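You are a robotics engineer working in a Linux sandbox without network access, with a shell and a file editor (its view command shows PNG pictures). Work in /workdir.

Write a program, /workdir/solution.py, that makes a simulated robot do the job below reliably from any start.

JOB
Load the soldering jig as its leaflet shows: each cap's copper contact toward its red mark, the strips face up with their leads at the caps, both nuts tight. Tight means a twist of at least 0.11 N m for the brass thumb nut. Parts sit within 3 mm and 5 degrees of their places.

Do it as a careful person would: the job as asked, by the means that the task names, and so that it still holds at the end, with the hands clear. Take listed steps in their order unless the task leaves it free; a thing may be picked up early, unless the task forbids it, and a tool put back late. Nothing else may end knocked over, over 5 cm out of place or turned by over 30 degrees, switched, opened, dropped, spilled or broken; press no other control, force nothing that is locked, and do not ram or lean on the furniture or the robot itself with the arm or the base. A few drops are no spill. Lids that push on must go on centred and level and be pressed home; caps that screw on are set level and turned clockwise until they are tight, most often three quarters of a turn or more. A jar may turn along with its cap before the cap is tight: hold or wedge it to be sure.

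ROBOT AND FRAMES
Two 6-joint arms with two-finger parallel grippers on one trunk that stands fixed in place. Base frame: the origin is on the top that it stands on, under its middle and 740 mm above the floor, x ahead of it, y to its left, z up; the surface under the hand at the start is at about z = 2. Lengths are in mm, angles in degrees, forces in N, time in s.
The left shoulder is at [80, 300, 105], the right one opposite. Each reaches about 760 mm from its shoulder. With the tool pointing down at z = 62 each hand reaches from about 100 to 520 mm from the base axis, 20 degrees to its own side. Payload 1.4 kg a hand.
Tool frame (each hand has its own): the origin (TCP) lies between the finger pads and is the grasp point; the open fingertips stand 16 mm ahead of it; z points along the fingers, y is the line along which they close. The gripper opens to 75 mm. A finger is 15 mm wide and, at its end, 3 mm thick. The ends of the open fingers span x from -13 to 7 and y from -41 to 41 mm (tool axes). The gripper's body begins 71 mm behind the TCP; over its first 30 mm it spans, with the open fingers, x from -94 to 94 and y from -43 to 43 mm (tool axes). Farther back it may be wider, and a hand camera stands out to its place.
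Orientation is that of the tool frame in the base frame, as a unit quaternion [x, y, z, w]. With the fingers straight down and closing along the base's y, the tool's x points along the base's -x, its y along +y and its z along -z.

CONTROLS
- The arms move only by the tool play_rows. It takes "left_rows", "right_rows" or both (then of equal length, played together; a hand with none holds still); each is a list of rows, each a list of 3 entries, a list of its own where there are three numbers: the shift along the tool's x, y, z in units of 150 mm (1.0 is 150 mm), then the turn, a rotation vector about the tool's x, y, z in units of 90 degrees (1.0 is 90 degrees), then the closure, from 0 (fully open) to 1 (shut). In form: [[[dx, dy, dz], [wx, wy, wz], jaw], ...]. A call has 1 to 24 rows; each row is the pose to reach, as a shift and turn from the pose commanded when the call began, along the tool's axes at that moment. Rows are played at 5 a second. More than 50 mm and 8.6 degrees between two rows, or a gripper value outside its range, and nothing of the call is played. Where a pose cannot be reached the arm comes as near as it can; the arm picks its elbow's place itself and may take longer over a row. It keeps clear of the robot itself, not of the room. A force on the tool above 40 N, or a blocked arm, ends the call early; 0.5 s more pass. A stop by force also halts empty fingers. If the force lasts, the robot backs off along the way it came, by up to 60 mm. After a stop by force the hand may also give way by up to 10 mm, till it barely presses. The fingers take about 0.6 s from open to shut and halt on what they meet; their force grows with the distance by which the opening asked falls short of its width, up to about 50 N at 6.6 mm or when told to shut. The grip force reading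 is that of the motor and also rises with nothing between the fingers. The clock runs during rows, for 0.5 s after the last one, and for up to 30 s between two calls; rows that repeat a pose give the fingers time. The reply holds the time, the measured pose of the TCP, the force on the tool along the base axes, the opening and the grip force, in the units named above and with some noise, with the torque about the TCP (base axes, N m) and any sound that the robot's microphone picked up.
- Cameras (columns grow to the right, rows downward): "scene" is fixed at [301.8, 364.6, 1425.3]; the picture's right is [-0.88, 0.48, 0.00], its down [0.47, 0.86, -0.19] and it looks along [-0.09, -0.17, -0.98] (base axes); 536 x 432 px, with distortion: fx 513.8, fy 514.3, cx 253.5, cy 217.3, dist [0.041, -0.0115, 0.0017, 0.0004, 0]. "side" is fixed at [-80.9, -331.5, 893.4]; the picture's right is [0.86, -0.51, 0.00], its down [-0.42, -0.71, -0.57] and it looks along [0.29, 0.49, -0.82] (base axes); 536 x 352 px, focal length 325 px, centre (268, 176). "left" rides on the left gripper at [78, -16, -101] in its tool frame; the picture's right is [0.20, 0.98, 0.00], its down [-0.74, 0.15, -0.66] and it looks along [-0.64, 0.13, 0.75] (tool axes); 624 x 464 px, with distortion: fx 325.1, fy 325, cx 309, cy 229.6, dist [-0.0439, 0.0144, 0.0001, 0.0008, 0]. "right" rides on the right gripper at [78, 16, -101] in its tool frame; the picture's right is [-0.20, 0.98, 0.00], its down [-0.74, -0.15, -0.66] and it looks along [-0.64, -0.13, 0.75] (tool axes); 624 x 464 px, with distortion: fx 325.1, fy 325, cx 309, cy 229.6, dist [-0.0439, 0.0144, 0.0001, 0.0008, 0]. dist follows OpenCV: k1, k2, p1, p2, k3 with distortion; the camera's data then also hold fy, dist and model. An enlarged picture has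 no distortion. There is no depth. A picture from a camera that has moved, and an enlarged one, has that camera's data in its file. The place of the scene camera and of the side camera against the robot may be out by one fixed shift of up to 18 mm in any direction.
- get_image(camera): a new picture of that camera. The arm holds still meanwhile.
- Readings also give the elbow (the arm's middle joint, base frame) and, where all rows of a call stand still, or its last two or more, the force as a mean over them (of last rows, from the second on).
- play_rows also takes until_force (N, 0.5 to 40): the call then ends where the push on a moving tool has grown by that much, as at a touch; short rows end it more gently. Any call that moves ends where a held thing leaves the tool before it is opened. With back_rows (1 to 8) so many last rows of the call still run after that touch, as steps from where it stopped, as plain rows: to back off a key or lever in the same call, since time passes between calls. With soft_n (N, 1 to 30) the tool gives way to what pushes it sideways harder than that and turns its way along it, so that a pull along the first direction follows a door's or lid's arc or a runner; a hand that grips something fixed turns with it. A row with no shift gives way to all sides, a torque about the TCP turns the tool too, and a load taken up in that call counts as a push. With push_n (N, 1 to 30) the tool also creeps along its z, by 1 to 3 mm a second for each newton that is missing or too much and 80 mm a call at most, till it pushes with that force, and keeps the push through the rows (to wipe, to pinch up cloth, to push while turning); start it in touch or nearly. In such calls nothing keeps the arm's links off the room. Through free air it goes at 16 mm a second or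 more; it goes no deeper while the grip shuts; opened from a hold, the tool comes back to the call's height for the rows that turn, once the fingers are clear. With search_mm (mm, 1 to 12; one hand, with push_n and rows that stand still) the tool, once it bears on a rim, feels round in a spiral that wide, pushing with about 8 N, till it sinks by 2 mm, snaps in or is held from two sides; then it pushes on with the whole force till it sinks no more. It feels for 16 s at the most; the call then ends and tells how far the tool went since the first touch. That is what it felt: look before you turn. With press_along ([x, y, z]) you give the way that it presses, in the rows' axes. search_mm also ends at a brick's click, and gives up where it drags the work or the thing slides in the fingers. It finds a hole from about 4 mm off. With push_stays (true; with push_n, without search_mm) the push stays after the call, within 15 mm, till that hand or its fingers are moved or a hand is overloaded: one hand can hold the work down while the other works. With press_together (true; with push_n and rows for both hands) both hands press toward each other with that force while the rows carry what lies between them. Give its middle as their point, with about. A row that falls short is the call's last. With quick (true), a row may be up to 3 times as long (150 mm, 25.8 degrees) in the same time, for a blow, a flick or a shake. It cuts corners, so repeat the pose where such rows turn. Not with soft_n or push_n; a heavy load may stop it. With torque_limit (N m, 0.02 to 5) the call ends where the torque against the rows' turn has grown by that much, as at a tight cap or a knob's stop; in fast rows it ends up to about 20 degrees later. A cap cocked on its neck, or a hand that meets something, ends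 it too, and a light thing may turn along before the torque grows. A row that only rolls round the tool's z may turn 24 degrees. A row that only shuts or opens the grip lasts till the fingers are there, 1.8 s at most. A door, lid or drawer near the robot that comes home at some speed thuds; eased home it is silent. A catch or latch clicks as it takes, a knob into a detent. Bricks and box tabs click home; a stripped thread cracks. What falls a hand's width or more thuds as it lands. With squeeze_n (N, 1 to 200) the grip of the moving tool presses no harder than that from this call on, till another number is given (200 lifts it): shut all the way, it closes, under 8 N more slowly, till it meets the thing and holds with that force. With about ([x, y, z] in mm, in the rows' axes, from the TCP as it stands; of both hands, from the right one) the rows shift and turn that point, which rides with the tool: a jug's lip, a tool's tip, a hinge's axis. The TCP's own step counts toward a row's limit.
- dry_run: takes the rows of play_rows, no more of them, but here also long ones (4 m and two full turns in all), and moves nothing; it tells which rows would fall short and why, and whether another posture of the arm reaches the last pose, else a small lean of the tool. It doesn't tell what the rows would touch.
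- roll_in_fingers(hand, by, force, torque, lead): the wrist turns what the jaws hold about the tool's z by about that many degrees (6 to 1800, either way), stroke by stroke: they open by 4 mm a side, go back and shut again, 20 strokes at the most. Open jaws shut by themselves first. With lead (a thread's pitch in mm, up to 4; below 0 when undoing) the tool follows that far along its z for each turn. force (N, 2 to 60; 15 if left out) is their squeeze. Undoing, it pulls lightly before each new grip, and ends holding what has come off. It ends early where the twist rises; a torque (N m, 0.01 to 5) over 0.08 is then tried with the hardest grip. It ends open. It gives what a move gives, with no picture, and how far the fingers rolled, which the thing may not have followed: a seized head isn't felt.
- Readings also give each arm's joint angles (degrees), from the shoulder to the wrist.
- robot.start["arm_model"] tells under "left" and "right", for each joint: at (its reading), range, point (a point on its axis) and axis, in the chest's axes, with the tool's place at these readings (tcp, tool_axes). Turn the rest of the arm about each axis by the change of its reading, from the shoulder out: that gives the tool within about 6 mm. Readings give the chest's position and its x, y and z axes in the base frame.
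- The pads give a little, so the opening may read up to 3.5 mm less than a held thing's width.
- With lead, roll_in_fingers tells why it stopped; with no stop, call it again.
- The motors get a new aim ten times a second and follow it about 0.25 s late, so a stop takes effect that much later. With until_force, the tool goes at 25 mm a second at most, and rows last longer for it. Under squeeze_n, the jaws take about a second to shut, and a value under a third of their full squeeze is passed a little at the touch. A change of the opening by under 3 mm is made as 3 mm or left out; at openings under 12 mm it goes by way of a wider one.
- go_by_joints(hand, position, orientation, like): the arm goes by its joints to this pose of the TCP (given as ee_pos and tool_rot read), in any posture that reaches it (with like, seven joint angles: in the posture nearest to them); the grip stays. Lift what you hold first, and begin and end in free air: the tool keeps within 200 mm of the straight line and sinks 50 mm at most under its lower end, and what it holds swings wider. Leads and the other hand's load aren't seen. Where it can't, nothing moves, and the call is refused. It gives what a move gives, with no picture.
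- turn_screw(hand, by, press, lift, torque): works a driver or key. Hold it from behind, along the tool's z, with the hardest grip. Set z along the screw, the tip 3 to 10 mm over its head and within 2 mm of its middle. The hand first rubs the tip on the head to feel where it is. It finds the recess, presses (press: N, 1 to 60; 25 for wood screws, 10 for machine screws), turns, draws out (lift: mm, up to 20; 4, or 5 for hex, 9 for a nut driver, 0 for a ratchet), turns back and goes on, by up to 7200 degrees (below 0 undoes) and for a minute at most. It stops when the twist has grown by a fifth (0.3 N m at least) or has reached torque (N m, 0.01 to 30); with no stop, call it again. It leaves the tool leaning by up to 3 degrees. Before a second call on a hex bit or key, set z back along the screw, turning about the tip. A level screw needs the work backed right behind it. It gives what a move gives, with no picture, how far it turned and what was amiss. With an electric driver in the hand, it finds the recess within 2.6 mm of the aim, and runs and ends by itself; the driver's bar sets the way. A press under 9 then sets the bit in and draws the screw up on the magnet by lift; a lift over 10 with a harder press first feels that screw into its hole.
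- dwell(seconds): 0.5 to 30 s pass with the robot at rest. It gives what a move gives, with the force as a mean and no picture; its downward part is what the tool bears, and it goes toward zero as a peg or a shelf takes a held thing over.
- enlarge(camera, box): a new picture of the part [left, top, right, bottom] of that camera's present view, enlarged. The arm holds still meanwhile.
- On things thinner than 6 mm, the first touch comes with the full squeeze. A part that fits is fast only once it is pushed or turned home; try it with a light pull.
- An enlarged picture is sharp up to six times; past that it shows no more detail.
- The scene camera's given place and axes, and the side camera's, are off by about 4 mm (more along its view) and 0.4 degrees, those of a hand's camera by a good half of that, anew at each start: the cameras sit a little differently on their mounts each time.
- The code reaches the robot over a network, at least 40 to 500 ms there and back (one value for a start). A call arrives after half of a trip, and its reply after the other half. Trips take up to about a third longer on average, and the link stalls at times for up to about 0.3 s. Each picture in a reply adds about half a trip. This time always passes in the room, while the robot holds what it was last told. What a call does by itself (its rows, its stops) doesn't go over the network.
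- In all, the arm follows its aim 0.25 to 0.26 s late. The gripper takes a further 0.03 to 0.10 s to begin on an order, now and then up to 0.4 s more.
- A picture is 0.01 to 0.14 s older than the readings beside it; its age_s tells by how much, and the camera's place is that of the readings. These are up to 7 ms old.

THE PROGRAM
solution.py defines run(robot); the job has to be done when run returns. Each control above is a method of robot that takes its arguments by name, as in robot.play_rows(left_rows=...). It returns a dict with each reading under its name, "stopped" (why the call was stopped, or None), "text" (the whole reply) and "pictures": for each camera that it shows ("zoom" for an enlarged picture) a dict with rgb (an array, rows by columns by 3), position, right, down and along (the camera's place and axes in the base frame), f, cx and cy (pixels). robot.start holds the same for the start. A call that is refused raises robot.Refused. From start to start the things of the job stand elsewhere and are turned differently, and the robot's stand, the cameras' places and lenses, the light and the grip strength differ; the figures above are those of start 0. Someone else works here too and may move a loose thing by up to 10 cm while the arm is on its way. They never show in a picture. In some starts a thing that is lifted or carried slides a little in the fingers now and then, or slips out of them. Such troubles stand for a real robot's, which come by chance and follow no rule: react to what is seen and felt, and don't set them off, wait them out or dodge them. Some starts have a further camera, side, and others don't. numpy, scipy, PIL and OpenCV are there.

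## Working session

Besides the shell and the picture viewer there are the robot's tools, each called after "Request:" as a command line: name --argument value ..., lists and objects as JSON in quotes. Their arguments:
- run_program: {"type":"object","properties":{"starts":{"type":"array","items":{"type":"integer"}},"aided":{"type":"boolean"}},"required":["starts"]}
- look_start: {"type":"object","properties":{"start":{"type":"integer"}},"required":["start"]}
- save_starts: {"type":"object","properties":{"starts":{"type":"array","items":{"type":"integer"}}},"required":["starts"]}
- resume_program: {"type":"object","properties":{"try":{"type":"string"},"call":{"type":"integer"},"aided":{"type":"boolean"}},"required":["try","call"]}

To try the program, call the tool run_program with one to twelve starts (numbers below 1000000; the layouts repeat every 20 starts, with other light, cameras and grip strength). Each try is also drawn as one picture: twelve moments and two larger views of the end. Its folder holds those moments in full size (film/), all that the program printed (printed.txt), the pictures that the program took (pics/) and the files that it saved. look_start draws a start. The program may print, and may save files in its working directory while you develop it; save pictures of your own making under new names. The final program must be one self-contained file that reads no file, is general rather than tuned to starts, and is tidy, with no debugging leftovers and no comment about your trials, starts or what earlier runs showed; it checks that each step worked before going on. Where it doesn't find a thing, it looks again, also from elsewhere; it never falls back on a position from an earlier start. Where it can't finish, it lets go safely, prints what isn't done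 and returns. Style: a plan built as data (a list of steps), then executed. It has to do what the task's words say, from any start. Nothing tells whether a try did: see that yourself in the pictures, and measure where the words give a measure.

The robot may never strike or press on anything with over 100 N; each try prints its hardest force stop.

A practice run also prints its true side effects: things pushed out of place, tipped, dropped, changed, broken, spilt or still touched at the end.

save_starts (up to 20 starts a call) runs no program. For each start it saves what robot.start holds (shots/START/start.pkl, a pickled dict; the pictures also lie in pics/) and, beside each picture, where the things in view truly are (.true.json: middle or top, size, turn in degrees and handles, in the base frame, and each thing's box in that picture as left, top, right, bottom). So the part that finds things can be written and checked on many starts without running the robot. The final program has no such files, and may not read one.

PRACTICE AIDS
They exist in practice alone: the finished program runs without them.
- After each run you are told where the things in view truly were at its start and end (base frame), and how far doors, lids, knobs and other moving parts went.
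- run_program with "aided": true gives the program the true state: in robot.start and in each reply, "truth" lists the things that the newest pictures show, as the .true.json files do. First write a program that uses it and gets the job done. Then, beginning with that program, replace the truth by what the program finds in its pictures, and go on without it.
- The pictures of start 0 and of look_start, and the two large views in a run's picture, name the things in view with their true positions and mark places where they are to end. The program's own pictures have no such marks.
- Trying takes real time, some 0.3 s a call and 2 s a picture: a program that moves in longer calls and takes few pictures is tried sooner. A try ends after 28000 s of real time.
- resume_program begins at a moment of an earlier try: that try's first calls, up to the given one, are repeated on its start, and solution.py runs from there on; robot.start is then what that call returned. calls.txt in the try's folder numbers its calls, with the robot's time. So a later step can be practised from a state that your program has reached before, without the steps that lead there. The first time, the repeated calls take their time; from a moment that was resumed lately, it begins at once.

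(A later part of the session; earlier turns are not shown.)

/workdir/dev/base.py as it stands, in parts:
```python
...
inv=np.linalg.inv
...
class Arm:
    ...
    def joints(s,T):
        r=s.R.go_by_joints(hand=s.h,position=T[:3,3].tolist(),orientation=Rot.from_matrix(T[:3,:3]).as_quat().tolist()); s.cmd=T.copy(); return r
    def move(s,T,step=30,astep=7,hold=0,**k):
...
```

View /tmp/a.png

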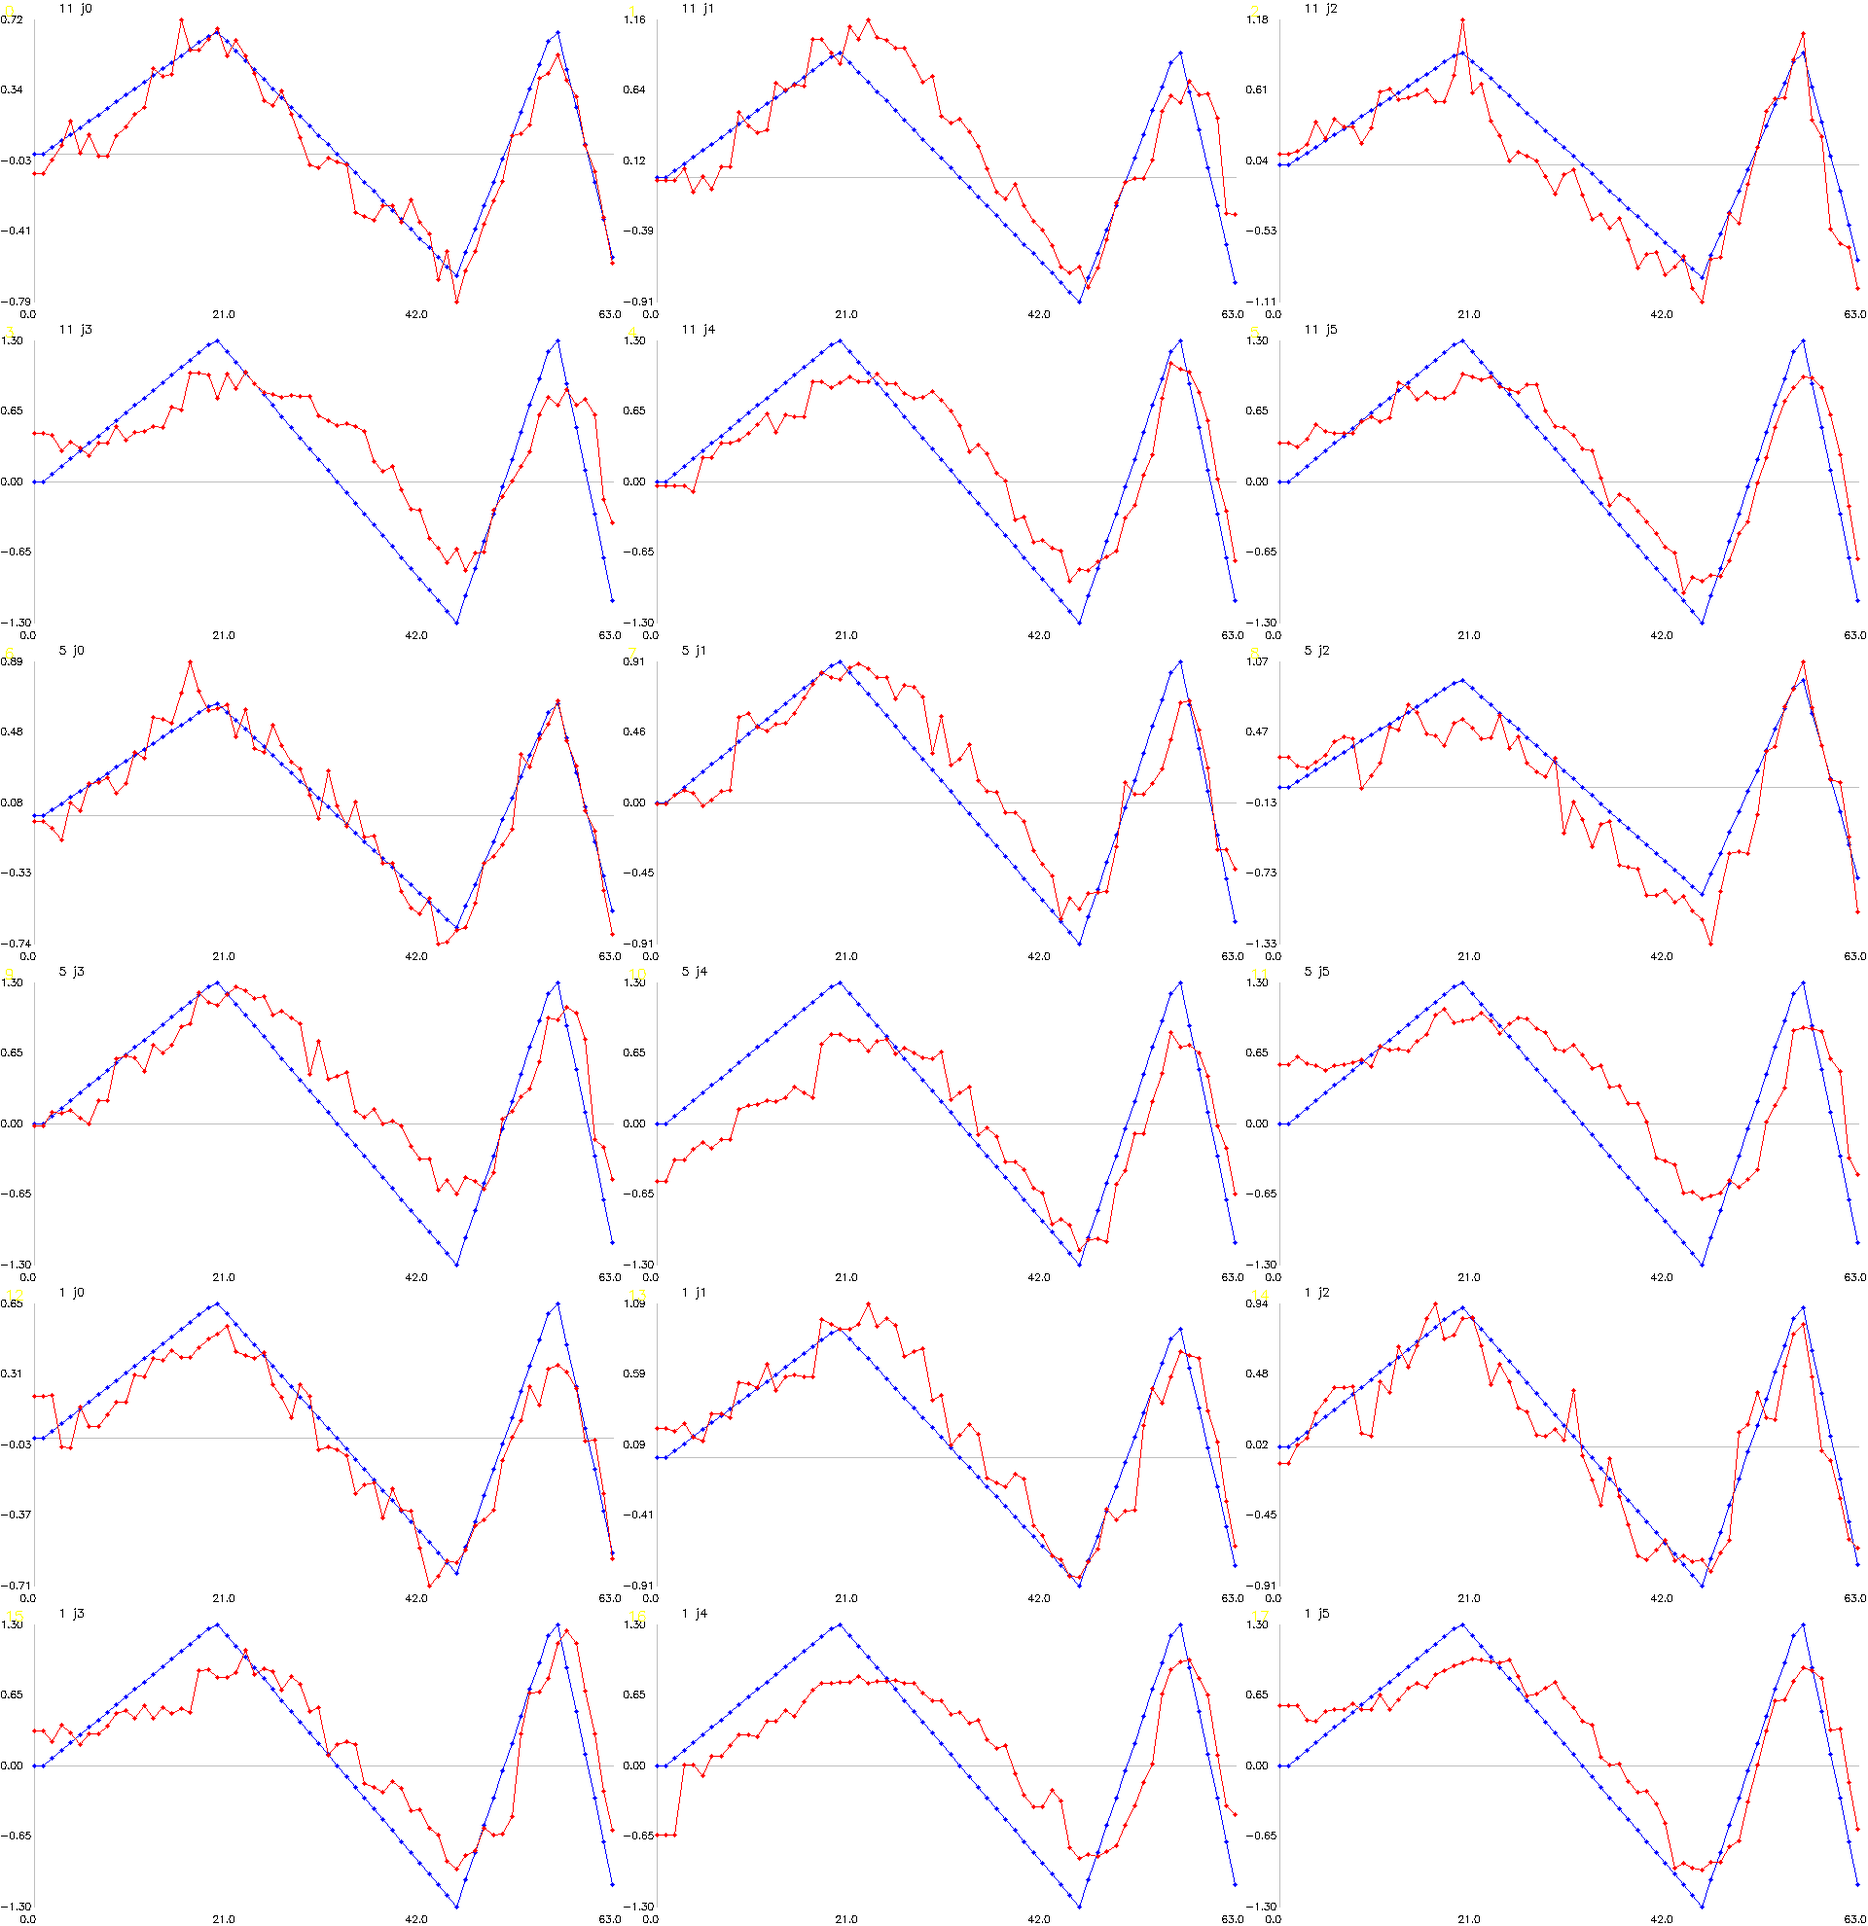

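```bash
mkdir -p /workdir/src; cd /workdir/src; df -h /workdir | tail -1
cat > 1_geom.py <<'E'
"""Load the soldering jig: caps, keeper plate, strips, pressure bar and nuts.

The scene camera gives the layout. Each arm calibrates itself on the jig with its own
camera, and every part is measured again before it is taken, while it is held and after
it is let go. Lengths are in mm, angles in degrees, poses are 4 x 4 matrices.
"""
import itertools
import math
from dataclasses import dataclass

import cv2
import numpy as np
from numpy.linalg import inv, norm
from scipy.optimize import least_squares
from scipy.spatial.transform import Rotation


class Trouble(Exception):
    """A step did not go as planned."""


# ---------------------------------------------------------------------------- geometry

def pose(shift=(0, 0, 0), turn=(0, 0, 0)):
    T = np.eye(4)
    T[:3, :3] = cv2.Rodrigues(np.radians(np.asarray(turn, float)))[0]
    T[:3, 3] = shift
    return T


def flat(x=0, y=0, z=0, yaw=0):
    return pose((x, y, z), (0, 0, yaw))


def raised(T, height):
    return flat(z=height) @ T


def turn_of(T):
    return np.degrees(Rotation.from_matrix(T[:3, :3]).as_rotvec())


def yaw_of(T):
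    return math.degrees(math.atan2(T[1, 0], T[0, 0]))


def tilt_of(T):
    return math.degrees(math.acos(min(1, T[2, 2])))


def levelled(T):
    return flat(*T[:3, 3], yaw_of(T))


def apply(T, points):
    return np.asarray(points, float) @ T[:3, :3].T + T[:3, 3]


def unit(v):
    return v / (norm(v, axis=-1, keepdims=True) + 1e-9)


def hand_pose(tip, yaw=0, pitch=0, lean=0):
    """Fingers down, camera toward -x before the yaw; a positive pitch lowers the camera."""
    return (flat(*tip, yaw) @ pose(turn=(0, -pitch, 0)) @ pose(turn=(lean, 0, 0))
            @ np.diag([-1., 1, -1, 1]))


E
cat > 2_shapes.py <<'E'
# ------------------------------------------------------------------------------ shapes

COLOURS = dict(
    mat=(58, 85, 65), table=(135, 120, 115), wood=(144, 102, 61), rail=(80, 45, 34),
    red=(155, 35, 29), black=(39, 35, 34), steel=(160, 135, 132), blue=(36, 68, 135),
    copper=(115, 62, 48), ink=(42, 42, 50), white=(195, 180, 178), led=(190, 170, 80),
    yellow=(180, 125, 32), brass=(170, 105, 42), knurl=(55, 62, 18), hole=(35, 28, 12),
    paper=(190, 180, 170))
LOG_COLOURS = {name: np.log(np.array(rgb) + 12.) for name, rgb in COLOURS.items()}


@dataclass
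class Solid:
    """An upright box (half sizes) or cylinder (radius), perhaps with round holes."""
    colour: str
    centre: tuple
    half: tuple
    radius: float
    z: tuple
    holes: tuple = ()
    sharp: bool = True      # whether its outline is good for measuring


def box(colour, x, y, z, **more):
    return Solid(colour, (sum(x) / 2, sum(y) / 2), (abs(x[1] - x[0]) / 2, abs(y[1] - y[0]) / 2),
                 0, z, **more)


def disc(colour, x, y, radius, z, **more):
    return Solid(colour, (x, y), (0, 0), radius, z, **more)


def span(half, middle=0):
    return middle - half, middle + half


# The jig's origin is on the table under its middle pocket; the red marks are toward -x.
LANES = (104, 52, 0, -52, -104)
MAT_TOP, BOARD_TOP, RAIL_TOP, PIN_TOP, STUD_TOP = 2, 14, 25, 32, 55.5
PIN_Y, STUD_X, STUD_Y = 138, 54, 135
TEETH = np.reshape([124.1, *(y + s * 5.5 for y in LANES for s in (1, -1)), -124.1], (-1, 2))
JIG = [
    box("wood", (-39.8, 201.5), span(159.8), (MAT_TOP, BOARD_TOP)),
    box("rail", (-29.2, 25), span(150), (BOARD_TOP, 16.4), holes=[(0, y, 21.35) for y in LANES]),
    box("rail", (25, 63.8), span(146), (BOARD_TOP, RAIL_TOP)),
    box("rail", (164.2, 185.8), span(132), (BOARD_TOP, RAIL_TOP)),
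    box("black", (28.4, 29.6), span(124.1), (RAIL_TOP, 27.7)),
    box("black", (180.4, 183.9), span(124.1), (RAIL_TOP, 27.7)),
    box("paper", (189, 199), span(100), (BOARD_TOP, 14.1), sharp=False),
    *(box("black", x, y, (RAIL_TOP, 27)) for x in ((29.6, 40), (168, 180.4)) for y in TEETH),
    *(box("red", (-37.1, -31.1), span(5, y), (BOARD_TOP, 14.1)) for y in LANES),
    *(disc("steel", 0, s * PIN_Y, 2.5, (16.4, PIN_TOP), sharp=False) for s in (1, -1)),
    *(disc("steel", STUD_X, s * STUD_Y, 3, (RAIL_TOP, STUD_TOP), sharp=False) for s in (1, -1))]

# Each part has its origin in its underside and, in its seat, the axes of the jig.
CAP = [
    disc("blue", 0, 0, 20.9, (0, 1.7)),
    disc("blue", 0, 0, 19.9, (1.7, 3.5)),
    box("blue", span(6.3), span(13), (1.7, 12.3)),
    box("copper", (-14.5, -9.6), span(6.1), (3.9, 4.2)),
    box("steel", (13.8, 14.5), (-8.2, .7), (4, 4.3)),
    *(box("copper", (s * .1, s * 3), (-s * 9.35, -s * 13.3), (12.3, 12.35)) for s in (1, -1)),
    *(box("ink", (-s * 1.3, s * 3.75), (-s * 7.45, -s * 8.3), (12.3, 12.35)) for s in (1, -1))]
PLATE = [
    box("steel", (-36, 22), span(148), (1.45, 1.5),
        holes=[(0, y, 17.35) for y in LANES] + [(0, s * PIN_Y, 3.55) for s in (1, -1)]),
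    box("black", (-34.5, -24), span(29.6), (1.5, 22))]
STRIP = [
    box("white", span(75), span(5.2), (1.55, 1.6)),
    *(disc("led", x, 0, 1.3, (2.2, 2.3)) for x in (-30, -8, 14, 36, 58)),
    box("red", (-100, -76), (-8, -5), (3, 4), sharp=False),
    box("black", (-100, -76), (5, 8), (3, 4), sharp=False)]
BAR = [
    box("yellow", span(7), span(147), (0, 14)),
    *(disc("hole", 0, s * STUD_Y, 3.6, (14, 14.05)) for s in (1, -1))]
NUT = [
    disc("knurl", 0, 0, 12.7, (0, 12.9), sharp=False),
    disc("brass", 0, 0, 12.6, (12.9, 13)),
    disc("hole", 0, 0, 3.2, (13, 13.05))]

# A leaflet stands like a tent; its origin is the middle of its front foot.
LEAFLET_WIDTH, LEAFLET_DEPTH, LEAFLET_HEIGHT, LEAFLET_RIDGE = 420, 193, 265, 135
LEAFLET = [box("paper", (LEAFLET_RIDGE * i / 12, LEAFLET_DEPTH), span(LEAFLET_WIDTH / 2),
               (0, LEAFLET_HEIGHT * (i + 1) / 12)) for i in range(12)]
ROBOT_BASES = [disc("black", 0, 0, 60, (0, 900)),
               *(disc("black", 40, s * 300, 75, (0, 150)) for s in (1, -1))]


E
cat > 3_vision.py <<'E'
# ------------------------------------------------------------------------------ vision

class Picture:
    """An image with its camera's pose; `hidden` marks the pixels that the gripper covers."""

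    def __init__(self, data):
        self.rgb = np.asarray(data["rgb"])
        self.pose = np.eye(4)
        axes = np.column_stack([data["right"], data["down"], data["along"]])
        self.pose[:3, :3] = Rotation.from_matrix(axes).as_matrix()
        self.pose[:3, 3] = data["position"]
        self.focal = np.array([data["f"], data.get("fy", data["f"])])
        self.middle = np.array([data["cx"], data["cy"]])
        self.dist = data.get("dist", np.zeros(5))
        self.size = np.array(self.rgb.shape[1::-1])
        self.hidden = np.zeros(self.rgb.shape[:2], np.uint8)
        self.log = np.log(cv2.GaussianBlur(self.rgb.astype(np.float32), (0, 0), .6) + 12)

    @property
    def eye(self):
        return self.pose[:3, 3]

    def depth(self, points):
        return (points - self.eye) @ self.pose[:3, 2]

    def project(self, points):
        d = (points - self.eye) @ self.pose[:3, :3]
        x, y = (d[..., i] / np.maximum(d[..., 2], 1e-3) for i in (0, 1))
        k1, k2, p1, p2, k3 = self.dist
        r = np.minimum(x * x + y * y, 2.5)
        g = 1 + r * (k1 + r * (k2 + r * k3))
        return self.middle + self.focal * np.stack(
            [x * g + 2 * p1 * x * y + p2 * (r + 2 * x * x),
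             y * g + p1 * (r + 2 * y * y) + 2 * p2 * x * y], -1)

    def shows(self, points):
        uv = self.project(points)
        inside = ((uv > 3) & (uv < self.size - 4)).all(-1) & (self.depth(points) > 20)
        u, v = uv[inside].astype(int).T
        inside[inside] = self.hidden[v, u] == 0
        return inside

    def sample(self, image, uv):
        uv = uv.astype(np.float32)
        return cv2.remap(image, uv[..., 0], uv[..., 1], cv2.INTER_LINEAR,
                         borderMode=cv2.BORDER_REPLICATE)


def ray_hits(solid, eye, rays):
    """How far along each ray the solid is met (infinity for a miss)."""
    def slab(i, low, high):
        step = np.where(abs(rays[:, i]) < 1e-9, 1e-9, rays[:, i])
        a, b = (low - eye[i]) / step, (high - eye[i]) / step
        return np.minimum(a, b), np.maximum(a, b)

    def tube(x, y, radius):
        e = eye[:2] - (x, y)
        a, b = (rays[:, :2] ** 2).sum(1) + 1e-12, rays[:, :2] @ e
        root = np.sqrt(np.maximum(b * b - a * (e @ e - radius ** 2), 0))
        return (-b - root) / a, (-b + root) / a

    spans = [slab(2, *solid.z)]
    if solid.radius:
        spans.append(tube(*solid.centre, solid.radius))
    else:
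        spans += [slab(i, *span(solid.half[i], solid.centre[i])) for i in (0, 1)]
    near, far = np.max([s[0] for s in spans], 0), np.min([s[1] for s in spans], 0)
    for hole in solid.holes:
        a, b = tube(*hole)
        near = np.where((a < near) & (near < b), b, near)
    return np.where((near < far) & (near > 0), near, np.inf)


def first_hits(bodies, eye, rays):
    """Index and distance of the first solid on each ray; the last index is the ground."""
    reach = [ray_hits(solid, apply(inv(T), eye), rays @ T[:3, :3])
             for solids, T in bodies for solid in solids] + [np.full(len(rays), 1e6)]
    return np.argmin(reach, 0), np.min(reach, 0)


def outline(solid, eye, step):
    """Points on the solid's outline as seen from the eye, with their outward normals."""
    points, normals = [], []
    if not solid.radius:
        for n in np.array([(1, 0), (0, 1), (-1, 0), (0, -1)]):
            along = n[::-1] * solid.half
            t = np.linspace(-1, 1, max(2, int(2 * norm(along) / step)) + 2)[1:-1, None]
            points.append(solid.centre + n * solid.half + t * along)
            normals.append(np.tile(n, (len(t), 1)))
    rims = [(*solid.centre, solid.radius, 1)] if solid.radius else []
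    for x, y, radius, sign in rims + [(*hole, -1) for hole in solid.holes]:
        a = np.linspace(0, 2 * np.pi, max(10, int(6.3 * radius / step)), endpoint=False)
        ring = np.column_stack([np.cos(a), np.sin(a)])
        points.append((x, y) + radius * ring)
        normals.append(sign * ring)
    points, normals = np.vstack(points), np.vstack(normals)
    facing = ((eye[:2] - points) * normals).sum(1) > 0
    return np.c_[points, np.where(facing, *solid.z)], np.c_[normals, np.zeros(len(points))]


@dataclass
class Edges:
    """Edge points of a model in one picture and the changes of colour expected across them."""
    points: np.ndarray      # in the model's frame
    uv: np.ndarray
    normals: np.ndarray     # in the picture, pointing outward
    changes: np.ndarray     # two alternatives, as the ground is mat or table


def visible_edges(picture, solids, T, others=(), pixels=4):
    eye = apply(inv(T), picture.eye)
    step = pixels * norm(eye) / picture.focal[0]
    parts = [(i, *outline(s, eye, step)) for i, s in enumerate(solids) if s.sharp]
    owner = np.concatenate([np.full(len(p), i) for i, p, _ in parts])
    points, normals = (np.vstack([part[k] for part in parts]) for k in (1, 2))
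    shown = picture.shows(apply(T, points))
    owner, points, normals = owner[shown], points[shown], normals[shown]

    world, rays = apply(T, points), apply(T, points) - picture.eye
    tangents = np.cross((0, 0, 1), normals) @ T[:3, :3].T
    outward = unit(np.cross(rays, tangents))
    outward *= np.sign((outward * (normals @ T[:3, :3].T)).sum(1))[:, None]
    uv, depth = picture.project(world), picture.depth(world)
    across = unit(picture.project(world + .1 * tangents) - uv)[:, ::-1] * (1, -1)
    across *= np.sign((across * (picture.project(world + .1 * outward) - uv)).sum(1))[:, None]

    bodies = [(solids, T), *others]
    aside = outward * (1.5 * depth / picture.focal[0])[:, None]
    index, reach = first_hits(bodies, picture.eye, np.vstack([rays - aside, rays + aside]))
    inner, outer = np.split(index, 2)
    names = [s.colour for body, _ in bodies for s in body]
    tints = np.array([[LOG_COLOURS[n] for n in names + [ground]] for ground in ("mat", "table")])
    changes = (tints[:, outer] - tints[:, inner]).transpose(1, 0, 2)
    good = ((inner == owner) & (norm(changes[:, 0], axis=1) > .1)
            & (np.split(reach, 2)[1] > 1 - 4 / depth))
    return Edges(points[good], uv[good], across[good], unit(changes[good]))


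def match_edges(picture, edges, reach):
    """Offset in pixels from each edge point to the edge in the image, and whether one is there."""
    steps = np.arange(-reach - 2, reach + 2.1, .5)
    line = edges.uv[:, None] + steps[:, None] * edges.normals[:, None]
    beside = (edges.normals[:, ::-1] * (1, -1))[:, None]
    profile = sum(picture.sample(picture.log, line + k * beside) for k in (-1.5, 0, 1.5)) / 3
    change = profile[:, 6:] - profile[:, :-6]
    strength = np.einsum("nsc,nkc->nsk", change, edges.changes).max(2)
    peak = strength > .55 * (norm(change, axis=2) + .03)
    peak[:, [0, -1]] = False
    peak[:, 1:-1] &= (strength[:, 1:-1] >= strength[:, :-2]) & (strength[:, 1:-1] > strength[:, 2:])
    score = peak * np.minimum(strength, .35 + .3 * strength) * np.exp(-.6 * (steps[3:-3] / reach) ** 2)
    rows, best = np.arange(len(score)), score.argmax(1).clip(1, score.shape[1] - 2)
    found = (score[rows, best] > 0) & (strength[rows, best] > .12)

    window = np.exp(profile[rows[:, None], best[:, None] + np.arange(-1, 8)])
    rise = window[:, -1] - window[:, 0]
    share = ((window - window[:, :1]) * rise[:, None]).sum((1, 2)) / ((rise ** 2).sum(1) + 1e-6)
    return steps[best + 3] + np.clip(2.25 - share / 2, -1, 1), found


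@dataclass
class Fit:
    pose: np.ndarray
    matched: int = 0
    share: float = 0.

    def good(self, share=.5, count=25):
        return self.share >= share and self.matched >= count


def fit_edges(pictures, edges_of, start, spread, reaches=(5, 3, 2), guess=None):
    """The pose that lays a model's edges on the pictures'; `spread` ties it to `start`."""
    x, spread = np.zeros(6), np.asarray(spread, float)
    if guess is not None:
        x = np.r_[(inv(start) @ guess)[:3, 3], turn_of(inv(start) @ guess)]

    def moved(x):
        return start @ pose(x[:3], x[3:])

    for reach in reaches:
        pairs, expected = [], 0
        for picture in pictures:
            edges = edges_of(picture, moved(x))
            if len(edges.uv):
                offset, found = match_edges(picture, edges, reach)
                target = edges.uv + offset[:, None] * edges.normals
                pairs.append((picture, edges.points[found], target[found], edges.normals[found]))
                expected += len(found)
        if not pairs:
            return Fit(start)

        def misses(x):
            return np.concatenate([((p.project(apply(moved(x), X)) - target) * n).sum(1)
                                   for p, X, target, n in pairs])

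        for i in range(4):
            r = misses(x)
            J = np.column_stack([(misses(x + 1e-3 * e) - r) / 1e-3 for e in np.eye(6)])
            w = 1 / (1 + (r / max(.5, reach / (3 + 1.5 * i))) ** 2) ** 2
            x = x - np.linalg.solve(J.T @ (J * w[:, None]) + np.diag(spread ** -2),
                                    J.T @ (w * r) + x / spread ** 2)
    matched = int((abs(misses(x)) < 1.2).sum())
    return Fit(moved(x), matched, matched / expected)


def slide_edges(picture, edges_of, poses, reach):
    """Of the given poses, each shifted across the picture by up to `reach` px, the best."""
    smooth = cv2.GaussianBlur(picture.log, (0, 0), 1.3)
    stride = 1 if reach < 16 else 2
    slopes = np.dstack([cv2.copyMakeBorder(cv2.Sobel(smooth, -1, *d) / 8, *[reach] * 4, 0)
                        for d in ((1, 0), (0, 1))])
    best, choice = -np.inf, poses[0]
    for T in poses:
        edges = edges_of(picture, T)
        if not len(edges.uv):
            continue
        weights = np.einsum("nd,nkc->ndck", edges.normals, edges.changes).reshape(-1, 6, 2)
        votes = sum(
            (slopes[v:v + 2 * reach + 1:stride, u:u + 2 * reach + 1:stride] @ w).max(2).clip(-.02, .06)
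            for (u, v), w in zip(edges.uv.round().astype(int), weights.astype(np.float32)))
        if votes.max() > best:
            shift = np.array(np.unravel_index(votes.argmax(), votes.shape))[::-1] * stride - reach
            depth = picture.depth(apply(T, edges.points)).mean()
            best, choice = votes.max(), pose(picture.pose[:3, :2] @ (shift * depth / picture.focal)) @ T
    return choice


def locate(pictures, solids, start, spread, others=(), search=0, turns=(0,), reaches=(5, 3, 2)):
    """Fit a model, first looking `search` mm and the given turns around `start`."""
    def edges_of(picture, T, pixels=4):
        return visible_edges(picture, solids, T, others, pixels)

    guess = None
    if search:
        first = pictures[0]
        reach = int(search * first.focal[0] / norm(first.eye - start[:3, 3])) + 2
        guess = slide_edges(first, lambda p, T: edges_of(p, T, 7),
                            [start @ flat(yaw=a) for a in turns], reach)
    fit = fit_edges(pictures, edges_of, start, spread, reaches, guess)
    dev_fit(pictures, edges_of, fit, solids)  #DBG
    return fit


class TopView:
    """Pictures laid onto a level plane, with the mat's colour as the reference for the rest."""
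    CELL = 1.5

    def __init__(self, pictures, corners, height):
        (self.x0, x1), (self.y0, y1) = corners
        x, y = np.meshgrid(np.arange(self.x0, x1, self.CELL), np.arange(self.y0, y1, self.CELL))
        points = np.dstack([x, y, np.full_like(x, height)])
        self.log = np.zeros((*x.shape, 3), np.float32)
        self.known = np.zeros(x.shape, bool)
        for picture in pictures:
            shown = picture.shows(points)
            self.log[shown] = picture.sample(picture.log, picture.project(points))[shown]
            self.known |= shown
        red, green, blue = self.log.transpose(2, 0, 1)
        mat = self.known & (green > red + .12) & (green > blue + .03)
        if mat.sum() > 500:
            self.log += (LOG_COLOURS["mat"] - np.median(self.log[mat], 0)).astype(np.float32)

    def evidence(self, colour):
        """From -1 where the colour surely is not to 1 where it is; 0 where nothing was seen."""
        d = self.log - LOG_COLOURS[colour].astype(np.float32)
        light = d.mean(2)
        miss = ((d - light[..., None]) ** 2).sum(2) / .25 ** 2 + (light / .45) ** 2
        return (2 * np.exp(-miss / 2) - 1) * self.known

    def find(self, solids, colours, turns, count):
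        """Best (score, x, y, yaw) where the model's colours show inside and not around it."""
        radius = max(norm(np.abs(s.centre) + s.half) + s.radius for s in solids) + 10
        axis = self.CELL * np.arange(-int(radius / self.CELL), int(radius / self.CELL) + 1)
        grid = np.dstack([*np.meshgrid(axis, axis), np.full((len(axis),) * 2, -1e5)])
        index, _ = first_hits([(solids, np.eye(4))], np.array([0, 0, 1e5]), grid.reshape(-1, 3))
        names = np.array([s.colour for s in solids] + [""])[index].reshape(grid.shape[:2])
        layers = []
        for colour in colours:
            inside = (names == colour).astype(np.float32)
            around = cv2.dilate(inside, cv2.getStructuringElement(cv2.MORPH_ELLIPSE, (11, 11))) - inside
            layers.append((self.evidence(colour), inside / inside.sum() - around / around.sum()))
        best, yaws = np.full(self.known.shape, -1.), np.zeros(self.known.shape)
        for yaw in turns:
            turn = cv2.getRotationMatrix2D((len(axis) // 2,) * 2, -float(yaw), 1)
            score = np.mean([cv2.filter2D(image, -1, cv2.warpAffine(mask, turn, mask.shape), borderType=0)
                             for image, mask in layers], 0) / 2
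            yaws[score > best] = yaw
            best = np.maximum(best, score)
        found = []
        for _ in range(count):
            row, col = np.unravel_index(best.argmax(), best.shape)
            found.append((best[row, col], self.x0 + col * self.CELL, self.y0 + row * self.CELL, yaws[row, col]))
            keep_out = max(s.half[0] if s.half[0] > s.half[1] else s.half[1] for s in solids)
            cv2.circle(best, (int(col), int(row)), int(14 / self.CELL), -1, -1)
        return found


E
```

```text
/dev/vda        252G  2.2G   79G   3% /
```

```bash
cd /workdir; ls -la . src dev runs; cat src/1_geom.py src/2_shapes.py
```

```text
.:
total 40
drwxr-xr-x  8 agent agent 4096 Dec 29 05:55 .
drwxr-xr-x 22 root  root  4096 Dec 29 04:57 ..
drwxr-xr-x  2 agent agent 4096 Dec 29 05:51 dev
drwxr-xr-x  2 agent agent 4096 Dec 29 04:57 pics
drwxr-xr-x 11 agent agent 4096 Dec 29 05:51 runs
drwxr-xr-x 22 agent agent 4096 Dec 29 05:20 shots
-rw-r--r--  1 agent agent 4708 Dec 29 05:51 solution.py
drwxr-xr-x  2 agent agent 4096 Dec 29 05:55 src
drwxr-xr-x  3 agent agent 4096 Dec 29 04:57 start0

dev:
total 68
drwxr-xr-x 2 agent agent 4096 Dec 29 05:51 .
drwxr-xr-x 8 agent agent 4096 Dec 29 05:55 ..
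-rw-r--r-- 1 agent agent 1599 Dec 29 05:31 ba.py
-rw-r--r-- 1 agent agent 4373 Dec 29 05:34 base.py
-rw-r--r-- 1 agent agent  883 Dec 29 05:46 cal0.py
-rw-r--r-- 1 agent agent  954 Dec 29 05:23 e1.py
-rw-r--r-- 1 agent agent  912 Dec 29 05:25 e2.py
-rw-r--r-- 1 agent agent 2065 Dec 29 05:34 e3.py
-rw-r--r-- 1 agent agent 1397 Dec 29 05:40 e4.py
-rw-r--r-- 1 agent agent  335 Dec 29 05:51 e5.py
-rw-r--r-- 1 agent agent 7891 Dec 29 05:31 fit0.py
-rw-r--r-- 1 agent agent 1111 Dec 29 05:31 jig0.py
-rw-r--r-- 1 agent agent  401 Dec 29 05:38 l6.py
-rw-r--r-- 1 agent agent 1491 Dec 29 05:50 mont.py
-rw-r--r-- 1 agent agent 1316 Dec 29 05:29 vis0.py

runs:
total 44
drwxr-xr-x 11 agent agent 4096 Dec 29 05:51 .
drwxr-xr-x  8 agent agent 4096 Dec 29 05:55 ..
drwxr-xr-x  4 agent agent 4096 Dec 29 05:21 002_start11
drwxr-xr-x  4 agent agent 4096 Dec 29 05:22 003_start9
drwxr-xr-x  4 agent agent 4096 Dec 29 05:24 004_start11
drwxr-xr-x  4 agent agent 4096 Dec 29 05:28 005_start11
drwxr-xr-x  4 agent agent 4096 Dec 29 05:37 006_start11
drwxr-xr-x  4 agent agent 4096 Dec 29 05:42 007_start11
drwxr-xr-x  4 agent agent 4096 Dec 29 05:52 008_start1
drwxr-xr-x  4 agent agent 4096 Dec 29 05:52 008_start11
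drwxr-xr-x  4 agent agent 4096 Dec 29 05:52 008_start5

src:
total 32
drwxr-xr-x 2 agent agent  4096 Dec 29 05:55 .
drwxr-xr-x 8 agent agent  4096 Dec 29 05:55 ..
-rw-r--r-- 1 agent agent  1706 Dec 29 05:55 1_geom.py
-rw-r--r-- 1 agent agent  4085 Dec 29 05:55 2_shapes.py
-rw-r--r-- 1 agent agent 14238 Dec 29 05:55 3_vision.py
"""Load the soldering jig: caps, keeper plate, strips, pressure bar and nuts.

The scene camera gives the layout. Each arm calibrates itself on the jig with its own
camera, and every part is measured again before it is taken, while it is held and after
it is let go. Lengths are in mm, angles in degrees, poses are 4 x 4 matrices.
"""
import itertools
import math
from dataclasses import dataclass

import cv2
import numpy as np
from numpy.linalg import inv, norm
from scipy.optimize import least_squares
from scipy.spatial.transform import Rotation


class Trouble(Exception):
    """A step did not go as planned."""


# ---------------------------------------------------------------------------- geometry

def pose(shift=(0, 0, 0), turn=(0, 0, 0)):
    T = np.eye(4)
    T[:3, :3] = cv2.Rodrigues(np.radians(np.asarray(turn, float)))[0]
    T[:3, 3] = shift
    return T


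def flat(x=0, y=0, z=0, yaw=0):
    return pose((x, y, z), (0, 0, yaw))


def raised(T, height):
    return flat(z=height) @ T


def turn_of(T):
    return np.degrees(Rotation.from_matrix(T[:3, :3]).as_rotvec())


def yaw_of(T):
    return math.degrees(math.atan2(T[1, 0], T[0, 0]))


def tilt_of(T):
    return math.degrees(math.acos(min(1, T[2, 2])))


def levelled(T):
    return flat(*T[:3, 3], yaw_of(T))


def apply(T, points):
    return np.asarray(points, float) @ T[:3, :3].T + T[:3, 3]


def unit(v):
    return v / (norm(v, axis=-1, keepdims=True) + 1e-9)


def hand_pose(tip, yaw=0, pitch=0, lean=0):
    """Fingers down, camera toward -x before the yaw; a positive pitch lowers the camera."""
    return (flat(*tip, yaw) @ pose(turn=(0, -pitch, 0)) @ pose(turn=(lean, 0, 0))
            @ np.diag([-1., 1, -1, 1]))


# ------------------------------------------------------------------------------ shapes

COLOURS = dict(
    mat=(58, 85, 65), table=(135, 120, 115), wood=(144, 102, 61), rail=(80, 45, 34),
    red=(155, 35, 29), black=(39, 35, 34), steel=(160, 135, 132), blue=(36, 68, 135),
    copper=(115, 62, 48), ink=(42, 42, 50), white=(195, 180, 178), led=(190, 170, 80),
    yellow=(180, 125, 32), brass=(170, 105, 42), knurl=(55, 62, 18), hole=(35, 28, 12),
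    paper=(190, 180, 170))
LOG_COLOURS = {name: np.log(np.array(rgb) + 12.) for name, rgb in COLOURS.items()}


@dataclass
class Solid:
    """An upright box (half sizes) or cylinder (radius), perhaps with round holes."""
    colour: str
    centre: tuple
    half: tuple
    radius: float
    z: tuple
    holes: tuple = ()
    sharp: bool = True      # whether its outline is good for measuring


def box(colour, x, y, z, **more):
    return Solid(colour, (sum(x) / 2, sum(y) / 2), (abs(x[1] - x[0]) / 2, abs(y[1] - y[0]) / 2),
                 0, z, **more)


def disc(colour, x, y, radius, z, **more):
    return Solid(colour, (x, y), (0, 0), radius, z, **more)


def span(half, middle=0):
    return middle - half, middle + half


# The jig's origin is on the table under its middle pocket; the red marks are toward -x.
LANES = (104, 52, 0, -52, -104)
MAT_TOP, BOARD_TOP, RAIL_TOP, PIN_TOP, STUD_TOP = 2, 14, 25, 32, 55.5
PIN_Y, STUD_X, STUD_Y = 138, 54, 135
TEETH = np.reshape([124.1, *(y + s * 5.5 for y in LANES for s in (1, -1)), -124.1], (-1, 2))
JIG = [
    box("wood", (-39.8, 201.5), span(159.8), (MAT_TOP, BOARD_TOP)),
    box("rail", (-29.2, 25), span(150), (BOARD_TOP, 16.4), holes=[(0, y, 21.35) for y in LANES]),
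    box("rail", (25, 63.8), span(146), (BOARD_TOP, RAIL_TOP)),
    box("rail", (164.2, 185.8), span(132), (BOARD_TOP, RAIL_TOP)),
    box("black", (28.4, 29.6), span(124.1), (RAIL_TOP, 27.7)),
    box("black", (180.4, 183.9), span(124.1), (RAIL_TOP, 27.7)),
    box("paper", (189, 199), span(100), (BOARD_TOP, 14.1), sharp=False),
    *(box("black", x, y, (RAIL_TOP, 27)) for x in ((29.6, 40), (168, 180.4)) for y in TEETH),
    *(box("red", (-37.1, -31.1), span(5, y), (BOARD_TOP, 14.1)) for y in LANES),
    *(disc("steel", 0, s * PIN_Y, 2.5, (16.4, PIN_TOP), sharp=False) for s in (1, -1)),
    *(disc("steel", STUD_X, s * STUD_Y, 3, (RAIL_TOP, STUD_TOP), sharp=False) for s in (1, -1))]

# Each part has its origin in its underside and, in its seat, the axes of the jig.
CAP = [
    disc("blue", 0, 0, 20.9, (0, 1.7)),
    disc("blue", 0, 0, 19.9, (1.7, 3.5)),
    box("blue", span(6.3), span(13), (1.7, 12.3)),
    box("copper", (-14.5, -9.6), span(6.1), (3.9, 4.2)),
    box("steel", (13.8, 14.5), (-8.2, .7), (4, 4.3)),
    *(box("copper", (s * .1, s * 3), (-s * 9.35, -s * 13.3), (12.3, 12.35)) for s in (1, -1)),
    *(box("ink", (-s * 1.3, s * 3.75), (-s * 7.45, -s * 8.3), (12.3, 12.35)) for s in (1, -1))]
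PLATE = [
    box("steel", (-36, 22), span(148), (1.45, 1.5),
        holes=[(0, y, 17.35) for y in LANES] + [(0, s * PIN_Y, 3.55) for s in (1, -1)]),
    box("black", (-34.5, -24), span(29.6), (1.5, 22))]
STRIP = [
    box("white", span(75), span(5.2), (1.55, 1.6)),
    *(disc("led", x, 0, 1.3, (2.2, 2.3)) for x in (-30, -8, 14, 36, 58)),
    box("red", (-100, -76), (-8, -5), (3, 4), sharp=False),
    box("black", (-100, -76), (5, 8), (3, 4), sharp=False)]
BAR = [
    box("yellow", span(7), span(147), (0, 14)),
    *(disc("hole", 0, s * STUD_Y, 3.6, (14, 14.05)) for s in (1, -1))]
NUT = [
    disc("knurl", 0, 0, 12.7, (0, 12.9), sharp=False),
    disc("brass", 0, 0, 12.6, (12.9, 13)),
    disc("hole", 0, 0, 3.2, (13, 13.05))]

# A leaflet stands like a tent; its origin is the middle of its front foot.
LEAFLET_WIDTH, LEAFLET_DEPTH, LEAFLET_HEIGHT, LEAFLET_RIDGE = 420, 193, 265, 135
LEAFLET = [box("paper", (LEAFLET_RIDGE * i / 12, LEAFLET_DEPTH), span(LEAFLET_WIDTH / 2),
               (0, LEAFLET_HEIGHT * (i + 1) / 12)) for i in range(12)]
ROBOT_BASES = [disc("black", 0, 0, 60, (0, 900)),
               *(disc("black", 40, s * 300, 75, (0, 150)) for s in (1, -1))]
```

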